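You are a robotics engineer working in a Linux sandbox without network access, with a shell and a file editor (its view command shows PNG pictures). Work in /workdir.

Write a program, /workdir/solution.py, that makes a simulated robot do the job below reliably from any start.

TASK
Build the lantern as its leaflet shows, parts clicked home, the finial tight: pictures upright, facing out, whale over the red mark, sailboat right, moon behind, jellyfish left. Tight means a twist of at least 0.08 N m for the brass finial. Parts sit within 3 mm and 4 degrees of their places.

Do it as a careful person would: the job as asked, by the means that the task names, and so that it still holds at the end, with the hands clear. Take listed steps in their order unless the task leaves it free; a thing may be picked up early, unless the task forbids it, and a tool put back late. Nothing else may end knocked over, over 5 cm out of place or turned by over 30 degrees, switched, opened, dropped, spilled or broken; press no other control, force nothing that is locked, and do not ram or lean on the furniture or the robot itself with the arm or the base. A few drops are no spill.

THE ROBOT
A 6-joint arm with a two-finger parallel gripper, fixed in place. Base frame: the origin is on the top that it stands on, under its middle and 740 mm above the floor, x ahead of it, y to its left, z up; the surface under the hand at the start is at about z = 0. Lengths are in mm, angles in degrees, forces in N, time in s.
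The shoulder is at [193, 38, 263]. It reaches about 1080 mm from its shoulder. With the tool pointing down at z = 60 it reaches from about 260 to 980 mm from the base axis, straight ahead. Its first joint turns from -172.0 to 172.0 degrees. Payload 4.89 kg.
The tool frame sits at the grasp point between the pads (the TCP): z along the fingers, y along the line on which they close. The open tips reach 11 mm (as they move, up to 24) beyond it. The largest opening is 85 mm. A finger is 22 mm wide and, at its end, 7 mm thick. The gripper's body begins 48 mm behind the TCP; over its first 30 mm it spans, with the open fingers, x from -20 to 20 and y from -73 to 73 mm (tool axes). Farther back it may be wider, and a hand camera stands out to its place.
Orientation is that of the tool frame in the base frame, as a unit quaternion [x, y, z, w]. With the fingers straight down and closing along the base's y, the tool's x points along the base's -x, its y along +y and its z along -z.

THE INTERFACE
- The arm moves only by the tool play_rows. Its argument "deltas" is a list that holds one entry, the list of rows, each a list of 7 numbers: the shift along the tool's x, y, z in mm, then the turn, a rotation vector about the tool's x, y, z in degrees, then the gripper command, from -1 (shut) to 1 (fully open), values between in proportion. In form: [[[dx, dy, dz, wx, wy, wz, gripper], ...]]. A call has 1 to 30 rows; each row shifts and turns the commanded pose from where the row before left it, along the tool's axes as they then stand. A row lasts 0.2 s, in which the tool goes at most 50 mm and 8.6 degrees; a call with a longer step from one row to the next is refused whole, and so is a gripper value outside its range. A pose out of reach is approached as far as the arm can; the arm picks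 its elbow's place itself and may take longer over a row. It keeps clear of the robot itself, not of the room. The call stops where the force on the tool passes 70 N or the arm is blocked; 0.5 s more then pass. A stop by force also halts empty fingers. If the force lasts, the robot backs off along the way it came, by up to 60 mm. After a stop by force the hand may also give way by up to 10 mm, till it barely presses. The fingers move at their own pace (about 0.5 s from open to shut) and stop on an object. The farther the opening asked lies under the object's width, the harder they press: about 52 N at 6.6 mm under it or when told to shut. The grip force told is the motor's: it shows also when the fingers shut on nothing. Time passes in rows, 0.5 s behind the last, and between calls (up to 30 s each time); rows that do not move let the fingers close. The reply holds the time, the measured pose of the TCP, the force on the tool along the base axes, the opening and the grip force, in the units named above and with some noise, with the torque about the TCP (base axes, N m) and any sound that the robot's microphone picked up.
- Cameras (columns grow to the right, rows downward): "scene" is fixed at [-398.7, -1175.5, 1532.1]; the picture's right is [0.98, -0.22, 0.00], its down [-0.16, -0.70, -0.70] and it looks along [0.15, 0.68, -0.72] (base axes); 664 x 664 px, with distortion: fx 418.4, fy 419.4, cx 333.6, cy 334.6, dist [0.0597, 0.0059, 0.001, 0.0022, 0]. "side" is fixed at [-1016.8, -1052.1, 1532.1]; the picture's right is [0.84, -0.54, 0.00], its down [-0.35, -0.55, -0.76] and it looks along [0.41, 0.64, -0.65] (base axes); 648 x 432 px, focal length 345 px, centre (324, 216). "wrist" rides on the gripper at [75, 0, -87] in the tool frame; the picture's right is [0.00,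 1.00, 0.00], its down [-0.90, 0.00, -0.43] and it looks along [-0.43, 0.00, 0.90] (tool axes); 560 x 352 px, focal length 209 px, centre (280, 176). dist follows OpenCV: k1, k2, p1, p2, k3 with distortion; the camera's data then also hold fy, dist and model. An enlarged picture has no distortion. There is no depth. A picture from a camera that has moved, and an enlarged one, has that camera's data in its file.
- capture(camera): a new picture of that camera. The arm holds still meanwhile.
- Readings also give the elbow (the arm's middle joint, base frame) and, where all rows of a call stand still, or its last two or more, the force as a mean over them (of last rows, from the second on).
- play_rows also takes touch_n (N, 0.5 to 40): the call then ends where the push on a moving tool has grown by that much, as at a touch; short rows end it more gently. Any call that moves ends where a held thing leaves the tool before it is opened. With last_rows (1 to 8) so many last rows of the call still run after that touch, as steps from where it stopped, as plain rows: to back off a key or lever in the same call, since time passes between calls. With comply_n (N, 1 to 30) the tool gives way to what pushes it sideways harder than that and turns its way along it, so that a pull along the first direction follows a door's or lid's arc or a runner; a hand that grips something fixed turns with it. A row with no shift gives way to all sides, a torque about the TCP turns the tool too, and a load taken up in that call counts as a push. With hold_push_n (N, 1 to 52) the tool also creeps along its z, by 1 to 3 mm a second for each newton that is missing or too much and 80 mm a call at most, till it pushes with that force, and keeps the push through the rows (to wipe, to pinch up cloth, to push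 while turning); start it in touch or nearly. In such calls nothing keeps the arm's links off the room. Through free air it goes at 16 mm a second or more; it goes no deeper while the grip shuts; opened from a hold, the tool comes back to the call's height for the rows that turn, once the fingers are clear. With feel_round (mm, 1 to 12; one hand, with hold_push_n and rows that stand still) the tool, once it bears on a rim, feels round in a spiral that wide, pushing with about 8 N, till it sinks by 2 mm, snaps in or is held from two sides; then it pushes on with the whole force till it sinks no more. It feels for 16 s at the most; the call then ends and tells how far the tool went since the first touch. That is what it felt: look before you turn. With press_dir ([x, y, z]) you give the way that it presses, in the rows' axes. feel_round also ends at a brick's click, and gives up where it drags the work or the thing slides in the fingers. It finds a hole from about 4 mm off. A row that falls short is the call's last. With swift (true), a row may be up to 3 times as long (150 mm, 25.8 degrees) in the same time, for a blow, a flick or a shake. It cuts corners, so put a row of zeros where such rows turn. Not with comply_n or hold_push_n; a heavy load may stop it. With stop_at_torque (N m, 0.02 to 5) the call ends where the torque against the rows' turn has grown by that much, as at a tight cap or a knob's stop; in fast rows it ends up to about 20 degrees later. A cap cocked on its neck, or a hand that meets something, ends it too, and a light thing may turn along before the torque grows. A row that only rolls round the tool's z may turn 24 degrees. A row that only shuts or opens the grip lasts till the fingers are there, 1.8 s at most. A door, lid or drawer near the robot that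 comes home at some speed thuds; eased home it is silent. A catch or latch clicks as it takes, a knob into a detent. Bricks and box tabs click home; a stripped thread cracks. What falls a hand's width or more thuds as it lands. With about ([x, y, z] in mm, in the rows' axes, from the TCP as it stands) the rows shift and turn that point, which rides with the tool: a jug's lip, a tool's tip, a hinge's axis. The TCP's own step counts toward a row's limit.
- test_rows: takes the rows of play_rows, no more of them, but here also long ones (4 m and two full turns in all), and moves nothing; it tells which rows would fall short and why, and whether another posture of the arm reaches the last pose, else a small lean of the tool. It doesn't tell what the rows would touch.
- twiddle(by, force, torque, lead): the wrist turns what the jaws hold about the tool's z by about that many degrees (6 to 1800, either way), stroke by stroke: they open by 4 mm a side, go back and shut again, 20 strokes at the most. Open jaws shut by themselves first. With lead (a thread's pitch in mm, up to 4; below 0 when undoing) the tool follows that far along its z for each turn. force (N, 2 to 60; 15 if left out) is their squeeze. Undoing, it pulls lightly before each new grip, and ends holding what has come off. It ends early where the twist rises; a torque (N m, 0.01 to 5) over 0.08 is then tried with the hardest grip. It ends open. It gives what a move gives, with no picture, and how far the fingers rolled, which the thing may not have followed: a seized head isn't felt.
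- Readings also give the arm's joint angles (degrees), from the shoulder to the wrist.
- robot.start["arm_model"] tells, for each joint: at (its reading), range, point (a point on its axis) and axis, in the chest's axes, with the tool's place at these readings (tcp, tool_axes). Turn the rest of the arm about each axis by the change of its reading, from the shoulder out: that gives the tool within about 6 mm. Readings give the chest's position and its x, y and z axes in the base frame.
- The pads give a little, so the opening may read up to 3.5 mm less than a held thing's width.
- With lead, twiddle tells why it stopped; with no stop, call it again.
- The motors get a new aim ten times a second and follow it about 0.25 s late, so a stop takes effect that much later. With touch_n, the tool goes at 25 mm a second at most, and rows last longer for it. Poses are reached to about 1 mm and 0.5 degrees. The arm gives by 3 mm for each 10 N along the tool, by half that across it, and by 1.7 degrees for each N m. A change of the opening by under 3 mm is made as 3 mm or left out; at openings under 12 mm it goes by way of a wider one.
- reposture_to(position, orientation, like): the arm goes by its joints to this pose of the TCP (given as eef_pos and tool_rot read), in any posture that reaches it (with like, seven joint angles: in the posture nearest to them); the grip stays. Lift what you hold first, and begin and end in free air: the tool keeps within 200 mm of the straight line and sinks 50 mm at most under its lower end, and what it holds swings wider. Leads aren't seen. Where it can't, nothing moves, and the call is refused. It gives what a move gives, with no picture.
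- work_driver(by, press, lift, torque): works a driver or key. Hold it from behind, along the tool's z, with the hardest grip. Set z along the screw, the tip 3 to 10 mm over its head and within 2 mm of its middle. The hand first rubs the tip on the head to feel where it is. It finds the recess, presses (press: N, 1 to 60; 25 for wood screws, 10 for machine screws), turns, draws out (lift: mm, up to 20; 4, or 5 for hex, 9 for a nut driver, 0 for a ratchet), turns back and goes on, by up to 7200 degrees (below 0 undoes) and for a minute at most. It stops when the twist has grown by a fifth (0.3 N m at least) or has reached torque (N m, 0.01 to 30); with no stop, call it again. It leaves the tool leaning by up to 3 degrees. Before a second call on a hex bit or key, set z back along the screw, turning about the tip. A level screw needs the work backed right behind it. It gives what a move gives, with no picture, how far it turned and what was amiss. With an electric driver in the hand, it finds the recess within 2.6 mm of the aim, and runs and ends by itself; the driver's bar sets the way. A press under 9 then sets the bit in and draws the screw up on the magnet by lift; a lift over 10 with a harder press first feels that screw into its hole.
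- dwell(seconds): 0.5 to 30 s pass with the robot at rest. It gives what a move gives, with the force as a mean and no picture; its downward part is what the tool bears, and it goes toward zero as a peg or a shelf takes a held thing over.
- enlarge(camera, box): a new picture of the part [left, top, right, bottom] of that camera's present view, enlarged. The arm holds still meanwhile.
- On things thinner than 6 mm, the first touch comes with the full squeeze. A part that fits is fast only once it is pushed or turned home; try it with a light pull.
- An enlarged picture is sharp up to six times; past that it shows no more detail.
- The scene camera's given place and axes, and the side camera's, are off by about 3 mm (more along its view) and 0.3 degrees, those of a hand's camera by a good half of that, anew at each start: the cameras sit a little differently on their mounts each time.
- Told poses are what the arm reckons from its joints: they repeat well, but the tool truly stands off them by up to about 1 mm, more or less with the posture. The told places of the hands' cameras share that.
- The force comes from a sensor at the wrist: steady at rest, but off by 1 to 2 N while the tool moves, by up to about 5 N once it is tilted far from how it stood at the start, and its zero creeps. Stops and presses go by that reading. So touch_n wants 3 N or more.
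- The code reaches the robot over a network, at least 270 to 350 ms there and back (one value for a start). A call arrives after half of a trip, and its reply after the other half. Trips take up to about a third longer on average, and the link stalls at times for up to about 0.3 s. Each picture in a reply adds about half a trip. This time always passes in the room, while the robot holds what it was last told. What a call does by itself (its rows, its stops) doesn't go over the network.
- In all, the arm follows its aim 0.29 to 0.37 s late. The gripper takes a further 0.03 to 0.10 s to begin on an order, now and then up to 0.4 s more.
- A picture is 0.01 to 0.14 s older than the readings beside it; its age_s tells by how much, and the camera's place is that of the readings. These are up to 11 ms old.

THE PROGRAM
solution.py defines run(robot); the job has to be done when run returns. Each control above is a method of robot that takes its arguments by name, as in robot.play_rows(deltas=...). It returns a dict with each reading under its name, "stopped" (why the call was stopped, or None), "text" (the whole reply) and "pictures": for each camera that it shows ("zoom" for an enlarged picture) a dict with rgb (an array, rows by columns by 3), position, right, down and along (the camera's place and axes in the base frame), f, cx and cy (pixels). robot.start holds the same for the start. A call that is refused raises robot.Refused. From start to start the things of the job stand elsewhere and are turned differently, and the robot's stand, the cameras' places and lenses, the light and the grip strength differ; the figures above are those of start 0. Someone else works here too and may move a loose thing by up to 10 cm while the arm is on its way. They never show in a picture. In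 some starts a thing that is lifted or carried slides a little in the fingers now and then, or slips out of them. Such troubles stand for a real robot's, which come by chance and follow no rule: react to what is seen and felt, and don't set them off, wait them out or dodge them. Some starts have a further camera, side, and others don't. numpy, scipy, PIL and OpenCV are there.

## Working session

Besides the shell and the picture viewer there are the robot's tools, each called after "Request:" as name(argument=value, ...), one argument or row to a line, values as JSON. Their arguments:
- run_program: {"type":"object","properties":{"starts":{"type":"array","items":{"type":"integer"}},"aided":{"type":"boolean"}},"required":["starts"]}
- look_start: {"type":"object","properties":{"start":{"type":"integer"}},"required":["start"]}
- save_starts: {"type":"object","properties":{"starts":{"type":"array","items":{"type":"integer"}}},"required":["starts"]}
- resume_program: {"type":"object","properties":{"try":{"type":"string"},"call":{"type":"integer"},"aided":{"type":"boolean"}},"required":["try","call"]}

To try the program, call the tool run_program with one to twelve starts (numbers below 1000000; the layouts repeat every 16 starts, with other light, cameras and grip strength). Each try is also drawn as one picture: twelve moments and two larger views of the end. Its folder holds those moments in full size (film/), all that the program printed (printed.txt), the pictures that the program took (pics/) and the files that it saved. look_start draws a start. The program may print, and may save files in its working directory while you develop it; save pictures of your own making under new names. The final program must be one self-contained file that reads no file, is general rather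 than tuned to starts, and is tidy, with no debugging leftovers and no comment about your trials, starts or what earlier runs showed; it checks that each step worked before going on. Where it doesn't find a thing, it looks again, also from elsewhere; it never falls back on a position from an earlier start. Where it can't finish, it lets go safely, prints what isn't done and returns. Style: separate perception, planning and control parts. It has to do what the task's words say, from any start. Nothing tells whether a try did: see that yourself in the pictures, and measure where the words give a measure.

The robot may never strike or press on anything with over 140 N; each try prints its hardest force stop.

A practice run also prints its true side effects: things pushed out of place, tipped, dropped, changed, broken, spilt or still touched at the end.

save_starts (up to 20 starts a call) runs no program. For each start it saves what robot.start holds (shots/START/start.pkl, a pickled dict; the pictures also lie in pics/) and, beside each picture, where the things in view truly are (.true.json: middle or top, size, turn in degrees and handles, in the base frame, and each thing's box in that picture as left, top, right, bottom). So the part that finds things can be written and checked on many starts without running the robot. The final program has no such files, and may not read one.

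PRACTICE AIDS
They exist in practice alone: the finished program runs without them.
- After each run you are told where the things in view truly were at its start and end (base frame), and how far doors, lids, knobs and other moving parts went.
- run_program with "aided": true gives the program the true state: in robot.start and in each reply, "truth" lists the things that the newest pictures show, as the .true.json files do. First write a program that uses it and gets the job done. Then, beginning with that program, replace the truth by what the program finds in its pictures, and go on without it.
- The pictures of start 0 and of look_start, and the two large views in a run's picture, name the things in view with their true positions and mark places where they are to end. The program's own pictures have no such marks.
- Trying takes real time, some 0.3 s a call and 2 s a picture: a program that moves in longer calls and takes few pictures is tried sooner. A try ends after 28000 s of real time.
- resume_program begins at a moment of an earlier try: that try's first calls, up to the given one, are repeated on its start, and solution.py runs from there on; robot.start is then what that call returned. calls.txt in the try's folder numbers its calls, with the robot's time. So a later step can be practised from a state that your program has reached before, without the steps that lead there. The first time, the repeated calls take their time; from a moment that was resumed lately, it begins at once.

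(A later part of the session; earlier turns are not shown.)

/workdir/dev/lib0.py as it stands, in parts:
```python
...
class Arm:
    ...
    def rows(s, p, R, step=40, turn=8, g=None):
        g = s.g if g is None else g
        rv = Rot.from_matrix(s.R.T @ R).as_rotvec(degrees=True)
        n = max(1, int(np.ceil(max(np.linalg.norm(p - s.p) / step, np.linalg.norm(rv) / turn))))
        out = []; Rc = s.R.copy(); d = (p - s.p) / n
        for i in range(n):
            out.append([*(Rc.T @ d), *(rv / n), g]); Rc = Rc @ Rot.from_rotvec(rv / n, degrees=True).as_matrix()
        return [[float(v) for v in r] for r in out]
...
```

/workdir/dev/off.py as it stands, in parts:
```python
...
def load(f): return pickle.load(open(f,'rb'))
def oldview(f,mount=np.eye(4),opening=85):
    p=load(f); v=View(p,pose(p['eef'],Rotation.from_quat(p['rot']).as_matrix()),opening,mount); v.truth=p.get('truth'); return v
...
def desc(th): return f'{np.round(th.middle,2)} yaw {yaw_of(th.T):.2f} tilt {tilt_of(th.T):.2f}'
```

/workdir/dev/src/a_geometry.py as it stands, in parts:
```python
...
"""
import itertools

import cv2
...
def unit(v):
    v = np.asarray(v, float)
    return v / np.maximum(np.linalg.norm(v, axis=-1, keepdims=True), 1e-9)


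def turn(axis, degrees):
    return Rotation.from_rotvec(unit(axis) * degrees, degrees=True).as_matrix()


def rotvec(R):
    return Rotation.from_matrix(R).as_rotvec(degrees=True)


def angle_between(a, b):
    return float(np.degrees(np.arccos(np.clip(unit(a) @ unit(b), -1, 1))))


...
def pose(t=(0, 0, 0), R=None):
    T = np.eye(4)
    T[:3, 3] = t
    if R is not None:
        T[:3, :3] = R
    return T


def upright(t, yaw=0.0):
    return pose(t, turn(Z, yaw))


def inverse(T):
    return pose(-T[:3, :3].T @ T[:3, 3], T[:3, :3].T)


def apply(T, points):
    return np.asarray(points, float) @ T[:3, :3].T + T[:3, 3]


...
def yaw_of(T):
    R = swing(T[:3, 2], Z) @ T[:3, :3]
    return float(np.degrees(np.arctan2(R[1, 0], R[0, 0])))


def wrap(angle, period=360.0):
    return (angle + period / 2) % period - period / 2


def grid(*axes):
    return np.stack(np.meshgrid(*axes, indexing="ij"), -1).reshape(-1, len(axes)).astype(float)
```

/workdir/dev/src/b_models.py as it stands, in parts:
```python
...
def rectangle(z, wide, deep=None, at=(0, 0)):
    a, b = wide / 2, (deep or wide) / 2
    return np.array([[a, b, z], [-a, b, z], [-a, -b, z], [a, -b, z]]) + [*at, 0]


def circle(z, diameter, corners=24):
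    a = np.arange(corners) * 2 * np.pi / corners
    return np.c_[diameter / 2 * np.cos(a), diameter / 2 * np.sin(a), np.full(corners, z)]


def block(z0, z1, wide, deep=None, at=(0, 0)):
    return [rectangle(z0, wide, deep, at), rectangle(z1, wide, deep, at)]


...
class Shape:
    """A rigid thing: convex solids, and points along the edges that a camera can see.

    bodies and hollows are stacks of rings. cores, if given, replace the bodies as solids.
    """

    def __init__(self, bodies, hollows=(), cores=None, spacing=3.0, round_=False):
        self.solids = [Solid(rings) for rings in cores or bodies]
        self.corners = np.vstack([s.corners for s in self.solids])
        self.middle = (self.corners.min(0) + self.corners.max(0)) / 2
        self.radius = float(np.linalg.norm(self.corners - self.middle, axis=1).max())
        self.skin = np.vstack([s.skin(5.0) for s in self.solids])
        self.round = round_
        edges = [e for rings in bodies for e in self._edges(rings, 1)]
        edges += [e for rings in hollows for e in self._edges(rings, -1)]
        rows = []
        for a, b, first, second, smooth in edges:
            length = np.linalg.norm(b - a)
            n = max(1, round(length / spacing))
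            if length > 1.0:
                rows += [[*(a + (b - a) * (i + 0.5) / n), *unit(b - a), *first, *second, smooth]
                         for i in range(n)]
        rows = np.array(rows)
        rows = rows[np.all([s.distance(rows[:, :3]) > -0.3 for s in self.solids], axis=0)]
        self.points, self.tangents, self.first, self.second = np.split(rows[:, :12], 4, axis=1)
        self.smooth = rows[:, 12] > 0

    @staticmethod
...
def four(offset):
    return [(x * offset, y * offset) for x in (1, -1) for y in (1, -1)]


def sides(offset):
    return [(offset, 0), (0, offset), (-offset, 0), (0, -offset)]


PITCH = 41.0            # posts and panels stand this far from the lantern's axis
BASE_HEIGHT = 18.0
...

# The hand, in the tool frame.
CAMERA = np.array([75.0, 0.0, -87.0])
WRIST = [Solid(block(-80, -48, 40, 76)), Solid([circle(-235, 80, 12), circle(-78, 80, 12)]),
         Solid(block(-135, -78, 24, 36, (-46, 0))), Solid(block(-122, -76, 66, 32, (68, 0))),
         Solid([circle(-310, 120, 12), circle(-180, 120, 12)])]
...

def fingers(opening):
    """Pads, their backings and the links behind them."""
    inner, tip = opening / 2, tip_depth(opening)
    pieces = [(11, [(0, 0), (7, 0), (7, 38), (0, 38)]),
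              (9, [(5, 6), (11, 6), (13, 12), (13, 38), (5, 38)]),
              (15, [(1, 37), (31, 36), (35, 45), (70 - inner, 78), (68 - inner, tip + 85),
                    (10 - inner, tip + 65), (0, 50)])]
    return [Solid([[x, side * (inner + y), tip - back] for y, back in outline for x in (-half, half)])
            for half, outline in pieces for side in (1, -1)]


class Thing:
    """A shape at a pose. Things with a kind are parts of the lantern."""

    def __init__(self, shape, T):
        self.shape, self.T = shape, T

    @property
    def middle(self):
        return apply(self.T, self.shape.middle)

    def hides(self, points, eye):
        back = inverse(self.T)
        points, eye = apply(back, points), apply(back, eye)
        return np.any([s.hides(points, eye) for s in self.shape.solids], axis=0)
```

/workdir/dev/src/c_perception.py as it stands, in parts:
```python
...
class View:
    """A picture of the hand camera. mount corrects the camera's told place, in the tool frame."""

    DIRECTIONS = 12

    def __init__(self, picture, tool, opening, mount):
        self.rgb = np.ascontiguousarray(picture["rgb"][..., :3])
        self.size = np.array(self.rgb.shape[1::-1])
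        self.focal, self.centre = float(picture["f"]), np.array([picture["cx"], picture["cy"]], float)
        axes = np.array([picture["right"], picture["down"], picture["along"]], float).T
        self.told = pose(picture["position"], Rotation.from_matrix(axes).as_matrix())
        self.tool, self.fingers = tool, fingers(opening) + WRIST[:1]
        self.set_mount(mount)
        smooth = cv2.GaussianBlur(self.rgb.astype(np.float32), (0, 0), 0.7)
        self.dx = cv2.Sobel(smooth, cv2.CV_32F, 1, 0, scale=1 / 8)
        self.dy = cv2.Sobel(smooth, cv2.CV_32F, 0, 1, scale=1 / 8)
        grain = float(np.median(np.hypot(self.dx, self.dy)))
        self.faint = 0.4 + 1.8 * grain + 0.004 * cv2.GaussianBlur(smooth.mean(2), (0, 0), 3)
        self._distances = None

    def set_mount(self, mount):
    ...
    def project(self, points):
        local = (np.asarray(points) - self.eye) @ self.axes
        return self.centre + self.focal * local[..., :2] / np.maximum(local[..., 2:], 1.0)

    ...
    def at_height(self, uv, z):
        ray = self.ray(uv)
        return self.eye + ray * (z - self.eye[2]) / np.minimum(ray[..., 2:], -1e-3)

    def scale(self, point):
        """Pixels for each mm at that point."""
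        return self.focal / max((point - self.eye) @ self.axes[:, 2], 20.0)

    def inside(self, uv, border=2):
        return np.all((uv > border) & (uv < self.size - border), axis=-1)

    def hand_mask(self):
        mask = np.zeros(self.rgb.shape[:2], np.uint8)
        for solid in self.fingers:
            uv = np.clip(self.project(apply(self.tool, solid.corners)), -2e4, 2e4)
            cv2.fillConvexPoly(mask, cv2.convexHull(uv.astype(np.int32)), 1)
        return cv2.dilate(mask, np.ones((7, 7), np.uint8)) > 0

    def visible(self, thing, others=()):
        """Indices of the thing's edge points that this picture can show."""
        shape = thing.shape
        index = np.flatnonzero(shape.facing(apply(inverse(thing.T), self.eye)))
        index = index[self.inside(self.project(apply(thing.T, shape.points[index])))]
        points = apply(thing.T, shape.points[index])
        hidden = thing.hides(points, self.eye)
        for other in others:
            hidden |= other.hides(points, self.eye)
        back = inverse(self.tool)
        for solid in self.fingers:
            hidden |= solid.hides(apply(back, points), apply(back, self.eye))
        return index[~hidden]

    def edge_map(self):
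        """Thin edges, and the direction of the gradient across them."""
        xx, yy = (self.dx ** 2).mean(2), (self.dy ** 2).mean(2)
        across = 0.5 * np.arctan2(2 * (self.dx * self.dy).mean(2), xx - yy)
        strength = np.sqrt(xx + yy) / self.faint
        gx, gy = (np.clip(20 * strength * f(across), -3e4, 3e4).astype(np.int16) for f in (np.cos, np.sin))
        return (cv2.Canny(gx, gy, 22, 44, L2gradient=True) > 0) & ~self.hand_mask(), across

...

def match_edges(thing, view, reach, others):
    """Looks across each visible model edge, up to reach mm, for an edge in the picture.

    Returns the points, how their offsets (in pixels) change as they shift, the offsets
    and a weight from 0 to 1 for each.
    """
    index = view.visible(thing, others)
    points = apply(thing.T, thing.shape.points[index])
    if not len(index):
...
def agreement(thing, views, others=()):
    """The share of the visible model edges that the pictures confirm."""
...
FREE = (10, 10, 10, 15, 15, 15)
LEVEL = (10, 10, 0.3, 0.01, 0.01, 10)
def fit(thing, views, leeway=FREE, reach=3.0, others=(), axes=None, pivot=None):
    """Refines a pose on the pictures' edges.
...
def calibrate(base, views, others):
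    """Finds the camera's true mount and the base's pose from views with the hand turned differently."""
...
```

```bash
cd /workdir/dev/src; python3 - <<'E'
s=open('b_models.py').read()
old=s[s.index("        rows = []\n        for a, b, first"):s.index("        rows = np.array(rows)")]
new='''        rows = []
        for k, (a, b, first, second, smooth) in enumerate(edges):
            n = int(np.linalg.norm(b - a) / spacing + (1 if smooth else k * 0.618 % 1))
            rows += [[*(a + (b - a) * (i + 0.5) / n), *unit(b - a), *first, *second, smooth] for i in range(n)]
'''
s=s.replace(old,new)
s=s.replace('''    bodies and hollows are stacks of rings. cores, if given, replace the bodies as solids.
    """

    def __init__(self, bodies, hollows=(), cores=None, spacing=3.0, round_=False):''','''    bodies and hollows are stacks of rings; cores, if given, replace the bodies as solids.
    fold tells in how many turns about z it looks the same, rests at which tilts it can lie.
    """

    def __init__(self, bodies, hollows=(), cores=None, spacing=3.0, fold=1, rests=(0,)):
        self.fold, self.rests = fold, rests''')
s=s.replace("        self.round = round_\n","")
s=s.replace("        self.smooth = rows[:, 12] > 0\n","        self.smooth = rows[:, 12] > 0\n")
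old=s[s.index("PITCH = 41.0"):s.index("# The hand, in the tool frame.")]
new='''ROUND = 24              # the fold of a round part
PITCH = 41.0            # posts and panels stand this far from the lantern's axis
BASE_HEIGHT = 18.0
SOCKET_FLOOR = 8.0      # floor of the puck's recess and of the posts' sockets
POST_LENGTH, POST_SHOULDER = 106.0, 99.0
PANEL_WIDTH, PANEL_HEIGHT = 75.0, 88.0
FRAME_HEIGHT, FRAME_BAR = 9.0, 20.8
ROOF_SPIGOT, ROOF_BOSS, ROOF_HEIGHT = 7.0, 51.0, 62.0
PLATE_HEIGHT = 9.0
RED_MARK = np.array([-51.5, 0.0, BASE_HEIGHT])

BASE = Shape([block(0, BASE_HEIGHT, 108)],
             [block(SOCKET_FLOOR, BASE_HEIGHT, 10.3, at=at) for at in four(PITCH)]
             + [[circle(SOCKET_FLOOR, 43, 32), circle(BASE_HEIGHT, 43, 32)]])
PUCK = Shape([[circle(0, 40), circle(1, 42), circle(19, 42), circle(20, 40)], [circle(20, 32), circle(23, 26)]],
             fold=ROUND, rests=(0, 90, 180))
POST_RIBS = [block(10, 96, 5, at=at) + [rectangle(POST_SHOULDER, 3, at=at)] for at in four(4.5)]
POST_FOOT = [rectangle(0, 6.5)] + block(2, 10, 9.5)
POST = Shape(POST_RIBS + [POST_FOOT, block(POST_SHOULDER, 104, 6.2) + [rectangle(POST_LENGTH, 3.2)]],
             cores=POST_RIBS + [POST_FOOT, block(10, 104, 6.2) + [rectangle(POST_LENGTH, 3.2)]],
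             spacing=2.0, fold=4, rests=(90,))
PANEL = Shape([block(0, PANEL_HEIGHT, 3, PANEL_WIDTH)], spacing=1.5, rests=(90, -90))  # its picture faces +x
FRAME = Shape([block(0, FRAME_HEIGHT, 108)],
              [block(0, FRAME_HEIGHT, 108 - 2 * FRAME_BAR)]
              + [block(0, FRAME_HEIGHT, 7.8, at=at) for at in four(PITCH)],
              cores=[block(0, FRAME_HEIGHT, FRAME_BAR if x else 108, FRAME_BAR if y else 108, (x, y))
                     for x, y in sides(54 - FRAME_BAR / 2)], fold=4)
ROOF = Shape([block(0, ROOF_SPIGOT, 65.5), block(ROOF_SPIGOT, 9, 114) + [rectangle(37, 28)],
              block(37, ROOF_BOSS, 26), [circle(ROOF_BOSS, 6, 12), circle(ROOF_HEIGHT, 6, 12)]],
             fold=4, rests=(0, 135))
FINIAL = Shape([[circle(0, 14.3), circle(4, 14.3)], [circle(4, 22), circle(14, 22), circle(18, 12)],
                [circle(18, 12), circle(24, 4.4)]], [[circle(0, 6.5), circle(0.1, 6.5)]],
               spacing=1.5, fold=ROUND, rests=(0, 90, 132))

# The jig, in the frame of the base that lies in its nest. The leaflet stands behind it.
PANEL_SLOTS = [(-35, 235, 0), (75, 235, 0), (-35, 125, 0), (75, 125, 0)]
POST_HOLES = [(95 + x, -245 + y, 1) for x, y in four(23)]
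FRAME_REST = (88, -130, 10)
JIG = Shape([block(-PLATE_HEIGHT, 0, 240, 600, (30, 0)), block(0, 10, 70, at=(95, -245))]
            + [block(0, 15, 20, 88, at[:2]) for at in PANEL_SLOTS]
            + [block(0, 10, 100, 8, (88, -130 + y)) for y in (23, -23)]
            + [block(0, 8, 8 if x else 64, 8 if y else 64, (x, y)) for x, y in sides(59)],
            [block(0, 15, 4.2, 77, at[:2]) for at in PANEL_SLOTS]
            + [block(1, 10, 10.3, at=at[:2]) for at in POST_HOLES], spacing=5.0)
KEEP_OUT = Shape([[rectangle(-PLATE_HEIGHT, 260, 620, (295, -20)), rectangle(265, 120, 620, (300, -20))]],
                 spacing=50.0)
WORK_AREA = np.array([[-260, -480], [190, 400]])

'''
s=s.replace(old,new)
s=s.replace('''def fingers(opening):
    """Pads, their backings and the links behind them."""''','''@functools.lru_cache(maxsize=None)
def fingers(opening):
    """Pads, their backings and the links behind them."""''')
s=s.replace('''    """A shape at a pose. Things with a kind are parts of the lantern."""''','''    """A shape at a pose."""''')
s=s.replace('''        return apply(self.T, self.shape.middle)

''','''        return apply(self.T, self.shape.middle)

    def moved(self, by):
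        return Thing(self.shape, by @ self.T)

    def twins(self):
        """All poses in which it looks the same."""
        return [self.T @ upright((0, 0, 0), 360 * k / self.shape.fold) for k in range(self.shape.fold)]

    def error(self, other):
        """How far it is from another pose of its shape: in mm and in degrees."""
        angle = min(np.linalg.norm(rotvec(T[:3, :3].T @ self.T[:3, :3])) for T in other.twins())
        if self.shape.fold == ROUND:
            angle = angle_between(self.T[:3, 2], other.T[:3, 2])
        return float(np.linalg.norm(self.middle - other.middle)), angle

''')
s+='''

class Relief:
    """The heights of all that stands on the table, on a raster of 1 mm around a centre."""

    SIZE = 1200

    def __init__(self, things, centre):
        self.origin = np.round(centre[:2]) - self.SIZE // 2
        self.exact = np.zeros((self.SIZE, self.SIZE), np.float32)
        for thing in things:
            for solid in thing.shape.solids:
                self._add(solid, thing.T)
        self.close, self.wide = (cv2.dilate(self.exact, np.ones((n, n), np.uint8)) for n in (3, 19))

    def _add(self, solid, T):
        cells = self._cells(apply(T, solid.corners))
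        (x0, y0), (x1, y1) = cells.min(0), cells.max(0) + 1
        normals = solid.planes[:, :3] @ T[:3, :3].T
        rise = np.where(np.abs(normals[:, 2]) < 1e-5, 1e-5, normals[:, 2])
        xy = grid(np.arange(x0, x1), np.arange(y0, y1)) + self.origin
        z = (normals @ T[:3, 3] - solid.planes[:, 3] - xy @ normals[:, :2].T) / rise
        top, bottom = z[:, rise > 0].min(1), z[:, rise < 0].max(1)
        patch = self.exact[x0:x1, y0:y1]
        np.maximum(patch, np.where(top >= bottom, top, 0).reshape(patch.shape), out=patch)

    def _cells(self, points):
        return np.clip(np.round(points[..., :2] - self.origin), 0, self.SIZE - 1).astype(int)

    def lack(self, points, margin="close"):
        """How far the points have to rise to be clear, with an exact, close or wide margin sideways."""
        cells = self._cells(points)
        return (getattr(self, margin)[cells[..., 0], cells[..., 1]] - points[..., 2]).max(-1)
'''
open('b_models.py','w').write(s)
s=open('a_geometry.py').read()
s=s.replace("import itertools\n","import functools\nimport itertools\n")
open('a_geometry.py','w').write(s)

s=open('c_perception.py').read()
s=s.replace("fingers(opening) + WRIST[:1]","fingers(round(opening)) + WRIST[:1]").replace("        self._distances = None\n","").replace("    DIRECTIONS = 12\n\n","")
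old=s[s.index("    def hand_mask(self):"):s.index("    def visible(self")]
new='''    def cover(self, solids, T):
        """The pixels that the solids cover."""
        mask = np.zeros(self.rgb.shape[:2], np.uint8)
        for solid in solids:
            uv = np.clip(self.project(apply(T, solid.corners)), -2e4, 2e4)
            cv2.fillConvexPoly(mask, cv2.convexHull(uv.astype(np.int32)), 1)
        return cv2.dilate(mask, np.ones((5, 5), np.uint8)) > 0

'''
s=s.replace(old,new)
old=s[s.index("    def edge_map(self):"):s.index("def match_edges")]
s=s.replace("\n"+old,"\n\n")
open('c_perception.py','w').write(s)
E
cat > d_search.py <<'E'


def colour_mask(rgb, shape):
    """The pixels in the shape's telling colour, or None if it has none."""
    r, g, b = np.moveaxis(cv2.GaussianBlur(rgb.astype(np.float32), (0, 0), 0.8), 2, 0)
    if shape is ROOF:
        return (g - r > 0.25 * g + 6) & (b - r > 0.15 * b + 4) & (g > 0.85 * b)
    if shape is FINIAL:
        return (r - b > 0.35 * r + 5) & (g > 0.6 * r) & (g < 1.05 * r) & (g - b > 0.27 * g)
    if shape is BASE:
        return (r - g > 0.25 * r + 10) & (b > 0.75 * g)
    return None


def distance_to(mask):
    return cv2.distanceTransform((~mask).astype(np.uint8), cv2.DIST_L2, 3)


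class Clues:
    """What a view offers to a search: the edges that no known thing explains, and the colour sought."""

    DIRECTIONS = 12

    def __init__(self, view, shape, known):
        self.view, self.shape = view, shape
        self.blind = view.cover(view.fingers, view.tool)
        explained = np.zeros(self.blind.shape, np.uint8)
        for thing in known:
            if thing.shape in (PANEL, KEEP_OUT):
                self.blind |= view.cover(thing.shape.solids, thing.T)
            index = view.visible(thing, [other for other in known if other is not thing])
            points, along = apply(thing.T, thing.shape.points[index]), thing.shape.tangents[index] @ thing.T[:3, :3].T
            strokes = np.stack([view.project(points + k * along) for k in (-2.5, 2.5)], 1)
            cv2.polylines(explained, list(strokes.astype(np.int32)), False, 1, 3)
        xx, yy = (view.dx ** 2).mean(2), (view.dy ** 2).mean(2)
        across = 0.5 * np.arctan2(2 * (view.dx * view.dy).mean(2), xx - yy)
        strength = np.minimum(20 * np.sqrt(xx + yy) / view.faint, 3e4)
        edges = cv2.Canny(*((strength * f(across)).astype(np.int16) for f in (np.cos, np.sin)), 22, 44, L2gradient=True)
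        edges = (edges > 0) & ~self.blind & (explained == 0)
        step = np.pi / self.DIRECTIONS
        self.to_edge = np.array([distance_to(edges & (np.abs(wrap(across - k * step, np.pi)) < step))
                                 for k in range(self.DIRECTIONS)])
        colour = colour_mask(view.rgb, shape)
        self.marks = edges if colour is None else colour & ~self.blind
        self.to_colour = None if colour is None else distance_to(self.marks)

    def mismatch(self, R, t, pick, cap):
        """For many poses at once, how badly the picked edge points fit: from 0 to 1."""
        view, shape = self.view, self.shape
        turns = np.swapaxes(R, 1, 2)
        points = (shape.points[pick] - shape.middle) @ turns + t[:, None]
        uv = view.project(points)
        along = view.project(points + shape.tangents[pick] @ turns) - uv
        direction = np.round(np.arctan2(along[..., 0], -along[..., 1]) * self.DIRECTIONS / np.pi).astype(int)
        u, v = np.moveaxis(np.clip(uv, 0, view.size - 1).astype(int), 2, 0)
        pixels = cap * view.focal / np.maximum((t - view.eye) @ view.axes[:, 2], 20.0)[:, None]
        cost = np.minimum(self.to_edge[direction % self.DIRECTIONS, v, u] / pixels, 1.0)
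        if self.to_colour is not None and shape is not BASE:
            cost = (cost + np.minimum(self.to_colour[v, u] / pixels, 1.0)) / 2
        cost[self.blind[v, u] | ~view.inside(uv)] = 0.7
        facing = shape.facing(((view.eye - t)[:, None] @ R)[:, 0] + shape.middle, pick)
        return (cost * facing).sum(1) / np.maximum(facing.sum(1), 1)


def random_turns(rng, count, spread):
    return Rotation.from_rotvec(rng.normal(0, 1, (count, 3)) * spread, degrees=True).as_matrix()


def evolve(shape, clues, R, t, step, rng):
    """Improves many poses (turn and middle) by random steps that shrink, and returns the best distinct ones."""
    def cost(R, t, cap, count):
        pick = np.sort(rng.permutation(len(shape.points))[:count])
        return np.hstack([sum(c.mismatch(R[i:i + 4000], t[i:i + 4000], pick, cap) for c in clues)
                          for i in range(0, len(t), 4000)])

    costs = cost(R, t, 2 * step, 90)
    for keep, shrink in ((300, 1), (200, 0.8), (120, 0.6), (80, 0.5), (50, 0.35), (30, 0.25), (20, 0.18), (12, 0.12),
                         (6, 0)):
        order = np.argsort(costs)
        cells = np.round(np.c_[t / (2 * step), 2.5 * R[:, :, 2]])[order]
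        best = order[np.sort(np.unique(cells, axis=0, return_index=True)[1])[:keep]]
        if not shrink:
            return [Thing(shape, pose(t[i] - R[i] @ shape.middle, R[i])) for i in best]
        tries = 40 if keep > 100 else 70
        size = rng.uniform(0, shrink * step, (len(best) * tries, 1))
        size[::tries] = 0
        R = random_turns(rng, len(size), np.degrees(size / max(shape.radius, 25))) @ np.repeat(R[best], tries, 0)
        t = np.repeat(t[best], tries, 0) + rng.normal(0, 1, (len(size), 3)) * size
        costs = cost(R, t, step * (0.6 + shrink), 90 if keep > 100 else 200)


def poses_around(things, count, shift, spin, rng):
    """Random poses near the things' poses, also turned end for end."""
    which = rng.integers(len(things), size=count)
    flips = np.array([np.eye(3), np.eye(3), turn(Y, 180)])[rng.integers(3, size=count)]
    R = random_turns(rng, count, rng.uniform(0, spin, (count, 1))) @ np.array([p.T[:3, :3] for p in things])[which]
    return R @ flips, np.array([p.middle for p in things])[which] + rng.normal(0, 1, (count, 3)) * shift


def resting_poses(shape, spots, count, relief, rng):
    """Random poses in which the shape lies on the relief, level or askew, with an edge at one of the spots."""
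    rests = np.array([turn(Y, tilt) for tilt in shape.rests])[rng.integers(len(shape.rests), size=count)]
    askew = rng.uniform(0, 35, (count, 1)) * (rng.random((count, 1)) < 0.6)
    R = random_turns(rng, count, askew) @ random_turns(rng, count, (0, 0, 360)) @ rests
    edge = shape.points[rng.integers(len(shape.points), size=count)] - shape.middle
    t = spots[rng.integers(len(spots), size=count)] - (R @ edge[..., None])[..., 0]
    skin = shape.skin[rng.permutation(len(shape.skin))[:60]] - shape.middle
    t[:, 2] += relief.lack(skin @ np.swapaxes(R, 1, 2) + t[:, None], "exact")
    return R, t


def ranked(candidates, views, known, reach):
    """The candidates, each fitted to the pictures, with their agreement: the best first."""
    fitted = [fit(thing, views, FREE, reach, known) for thing in candidates]
    return sorted(((agreement(thing, views, known), thing) for thing in fitted), key=lambda pair: -pair[0])


def search_table(shape, views, known, jig, likely=(), near=None):
    """Looks for a loose part in the work area: anywhere, near a point, or about the likely poses."""
    rng = np.random.default_rng(len(views))
    clues = [Clues(view, shape, known) for view in views]
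    spots = np.vstack([c.view.at_height(np.argwhere(c.marks)[:, ::-1] + 0.5, z) for c in clues for z in (10, 25, 50)])
    local = apply(inverse(jig.T), spots)[:, :2]
    spots = spots[np.all((local > WORK_AREA[0]) & (local < WORK_AREA[1]), axis=1)]
    if near is not None:
        spots = spots[np.linalg.norm(spots[:, :2] - near[:2], axis=1) < 170]
    if not len(spots):
        return []
    R, t = resting_poses(shape, spots, 50000, Relief(known, jig.middle), rng)
    found = evolve(shape, clues, R, t, 6.0, rng)
    if len(likely):
        found += evolve(shape, clues, *poses_around(likely, 6000, (6, 6, 4), 20, rng), 5.0, rng)[:2]
    return ranked(found, views, known, 3.0)


def search_closely(guess, views, known):
    """Looks for a part all around the guessed pose, in close views."""
    rng = np.random.default_rng(len(views))
    spin = 120 if guess.shape.fold == ROUND else 15
    clues = [Clues(view, guess.shape, known) for view in views]
    found = evolve(guess.shape, clues, *poses_around([guess], 15000, 5, spin, rng), 2.5, rng)
    return ranked(found, views, known, 1.0)


def search_base(view):
    """Looks for the base in its jig, starting from each red spot. Returns its agreement and pose."""
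    clues = Clues(view, BASE, ())
    count, _, stats, centres = cv2.connectedComponentsWithStats(clues.marks.astype(np.uint8))
    marks = view.at_height(centres[1:] + 0.5, PLATE_HEIGHT + BASE_HEIGHT)
    marks = [mark for mark, area in zip(marks, stats[1:, cv2.CC_STAT_AREA])
             if 20 < area / view.scale(mark) ** 2 < 900 and 250 < np.hypot(*mark[:2]) < 1000]
    poses = grid(np.arange(0, 360, 3), (-4, 0, 4), (-4, 0, 4))
    R = Rotation.from_rotvec(poses[:, :1] * Z, degrees=True).as_matrix()
    found = [(0.0, None)]
    for mark in marks:
        t = mark + R @ (BASE.middle - RED_MARK) + poses[:, 1:] @ np.eye(2, 3)
        best = clues.mismatch(R, t, slice(None, None, 2), 8.0).argmin()
        base = fit(Thing(BASE, pose(t[best] - R[best] @ BASE.middle, R[best])), [view], LEVEL, 3.0)
        jig = fit(Thing(JIG, base.T), [view], LEVEL, 5.0, [base], pivot=base.middle)
        found.append((min(agreement(base, [view]), 1.5 * agreement(jig, [view], [base])), base))
    return max(found, key=lambda pair: pair[0])
E
cat > /workdir/dev/t2.py <<'E'
exec(open('/workdir/dev/off.py').read())
import json
np.set_printoptions(suppress=True,precision=1)
for s in (1,3,4,6,11):
    d=f'/workdir/runs/007_start{s}/'
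    vs=[oldview(d+f'base{y}.pkl') for y in (0,90,180)]
    for n in ('sv0','sv1','sv3'):
        t=time.time(); a,b=search_base(oldview(d+n+'.pkl')); print(s,n,round(a,2),b and desc(b),round(time.time()-t,1))
    m,b=calibrate(Thing(BASE,upright([235,-490,9])),vs,[])
    vs=[oldview(d+f'sv{k}.pkl',m) for k in (1,2,3)]
    jig=fit(Thing(JIG,b.T),vs,LEVEL,2,[b]); print('jig',jig.T[:3,3],yaw_of(jig.T),agreement(jig,vs,[b]))
    known=[jig,b,Thing(KEEP_OUT,jig.T),Thing(FRAME,jig.T@pose(FRAME_REST))]+[Thing(POST,jig.T@pose(p)) for p in POST_HOLES]+[Thing(PANEL,jig.T@pose(p)) for p in PANEL_SLOTS]
    tr=json.load(open(f'/workdir/shots/{s}/pics/000_scene.true.json'))['things']
    for n,sh in (('roof',ROOF),('puck',PUCK),('finial',FINIAL)):
        t=time.time(); r=search_table(sh,vs,known,jig); print(' ',n,[(x['centre'],x['yaw'],x['tilt']) for x in tr if n in x['name']],round(time.time()-t,1))
        for a,th in r[:2]: print('     ',round(a,2),desc(th))
        if r: known.append(r[0][1])
E
cd /workdir/dev; python3 t2.py
```

```text
1 sv0 0.0 None 0.1
1 sv1 0.85 [ 237.  -491.4   18. ] yaw -0.14 tilt 0.00 0.4
1 sv3 0.86 [ 235.8 -491.3   17.9] yaw 0.05 tilt 0.00 0.3
jig [ 236.2 -489.4    9.2] -0.05269413335041046 0.7106866002214839
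  roof [([210.0, -722.0, 40.0], -90.0, 0)] 6.2
      0.85 [ 210.  -721.6   40.2] yaw -89.89 tilt 0.71
      0.85 [ 210.  -721.6   40.2] yaw -89.90 tilt 0.71
  puck [([225.0, -605.0, 21.0], -90.0, 0)] 5.0
      0.72 [ 225.5 -604.8   17.5] yaw -5.63 tilt 177.63
      0.72 [ 225.5 -604.8   17.5] yaw -6.14 tilt 177.64
  finial [([164.0, -622.0, 21.0], 14.0, 0)] 5.1
      0.67 [ 163.6 -620.3   23. ] yaw 8.10 tilt 17.47
      0.66 [ 164.9 -622.6   15.4] yaw -25.20 tilt 158.94
3 sv0 0.25 [ 715.5 -436.9   18. ] yaw -17.33 tilt 0.00 0.3
3 sv1 0.73 [ 234.7 -488.3   18. ] yaw 0.04 tilt 0.00 0.4
3 sv3 0.84 [ 235.  -487.6   18. ] yaw -0.02 tilt 0.00 0.3
jig [ 235.5 -489.7    9.2] -0.0060782764513775695 0.6550387596899225
  roof [([140.0, -803.0, 38.0], -121.0, 14)] 6.2
      0.83 [ 139.  -803.2   38. ] yaw -120.58 tilt 14.01
      0.83 [ 139.  -803.2   38. ] yaw -30.58 tilt 14.03
  puck [([138.0, -487.0, 19.0], 164.0, 25)] 5.2
      0.9 [ 139.1 -486.4   15.2] yaw 51.59 tilt 157.62
      0.9 [ 139.1 -486.4   15.1] yaw 52.97 tilt 157.67
  finial [([127.0, -570.0, 11.0], 93.0, 85)] 5.8
      0.55 [ 129.8 -569.8    6.8] yaw -105.38 tilt 164.16
      0.54 [ 129.7 -569.8    6.9] yaw -104.45 tilt 163.84
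4 sv0 0.92 [ 231.9 -492.3   18. ] yaw 0.08 tilt 0.00 0.5
4 sv1 0.74 [ 230.8 -491.2   18. ] yaw 0.24 tilt 0.00 0.5
4 sv3 0.81 [ 231.7 -490.7   17.9] yaw 0.17 tilt 0.00 0.3
jig [ 235.3 -489.9    9.1] 0.23379462623179126 0.6414266117969821
  roof [([186.0, -787.0, 40.0], 106.0, 0)] 6.3
      0.77 [ 186.5 -787.2   40.9] yaw -163.59 tilt 0.19
      0.77 [ 186.5 -787.2   40.9] yaw -163.59 tilt 0.19
  puck [([149.0, -299.0, 21.0], -125.0, 0)] 5.1
      0.87 [ 148.2 -298.7   16.4] yaw -150.84 tilt 176.08
      0.84 [ 148.1 -299.2   17.2] yaw -178.00 tilt 177.29
  finial [([113.0, -666.0, 9.0], -143.0, 132)] 5.8
      0.63 [ 115.  -667.4   12.8] yaw 99.07 tilt 15.63
      0.61 [ 114.5 -665.5   14.1] yaw -32.96 tilt 23.76
6 sv0 0.21 [ 697.1 -356.7   18. ] yaw -12.98 tilt 0.00 0.4
6 sv1 0.58 [ 234.5 -489.2   18. ] yaw -0.19 tilt 0.00 0.3
6 sv3 0.72 [ 235.4 -489.8   17.9] yaw 0.20 tilt 0.00 0.3
jig [ 235.6 -490.3    9.5] 0.11135185258328786 0.5997791885178029
  roof [([205.0, -779.0, 40.0], -38.0, 0)] 6.2
      0.78 [ 205.3 -779.9   40.5] yaw -128.13 tilt 0.13
      0.78 [ 205.3 -779.9   40.5] yaw -128.13 tilt 0.13
  puck [([225.0, -605.0, 21.0], -90.0, 0)] 5.2
      0.73 [ 225.3 -605.6   18.1] yaw -54.92 tilt 176.35
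      0.72 [ 225.2 -605.5   18.2] yaw -47.61 tilt 176.43
  finial [([97.0, -585.0, 9.0], -176.0, 132)] 5.3
      0.56 [  95.4 -586.7    6.4] yaw 125.11 tilt 158.54
      0.56 [  95.4 -586.7    6.5] yaw 126.31 tilt 158.09
11 sv0 0.71 [ 233.4 -491.4   18. ] yaw -0.34 tilt 0.00 0.5
11 sv1 0.74 [ 234.5 -492.    18. ] yaw 0.18 tilt 0.00 0.5
11 sv3 0.73 [ 233.3 -492.5   17.9] yaw -0.02 tilt 0.00 0.3
jig [ 236.4 -490.3    9.4] -0.010953655651816734 0.634499726626572
  roof [([191.0, -796.0, 39.0], 142.0, 11)] 5.9
      0.8 [ 191.4 -796.9   40.3] yaw 141.62 tilt 11.43
      0.8 [ 191.4 -796.9   40.4] yaw 141.63 tilt 11.43
  puck [([229.0, -659.0, 21.0], 165.0, 0)] 5.4
      0.87 [ 229.7 -659.5   18.5] yaw -162.00 tilt 177.65
      0.86 [ 230.3 -659.7   17.9] yaw 18.53 tilt 175.52
  finial [([127.0, -642.0, 11.0], 81.0, 85)] 5.2
      0.54 [ 128.7 -643.8    8.2] yaw -54.26 tilt 155.89
      0.53 [ 129.7 -641.4   15.2] yaw -91.45 tilt 18.26
```

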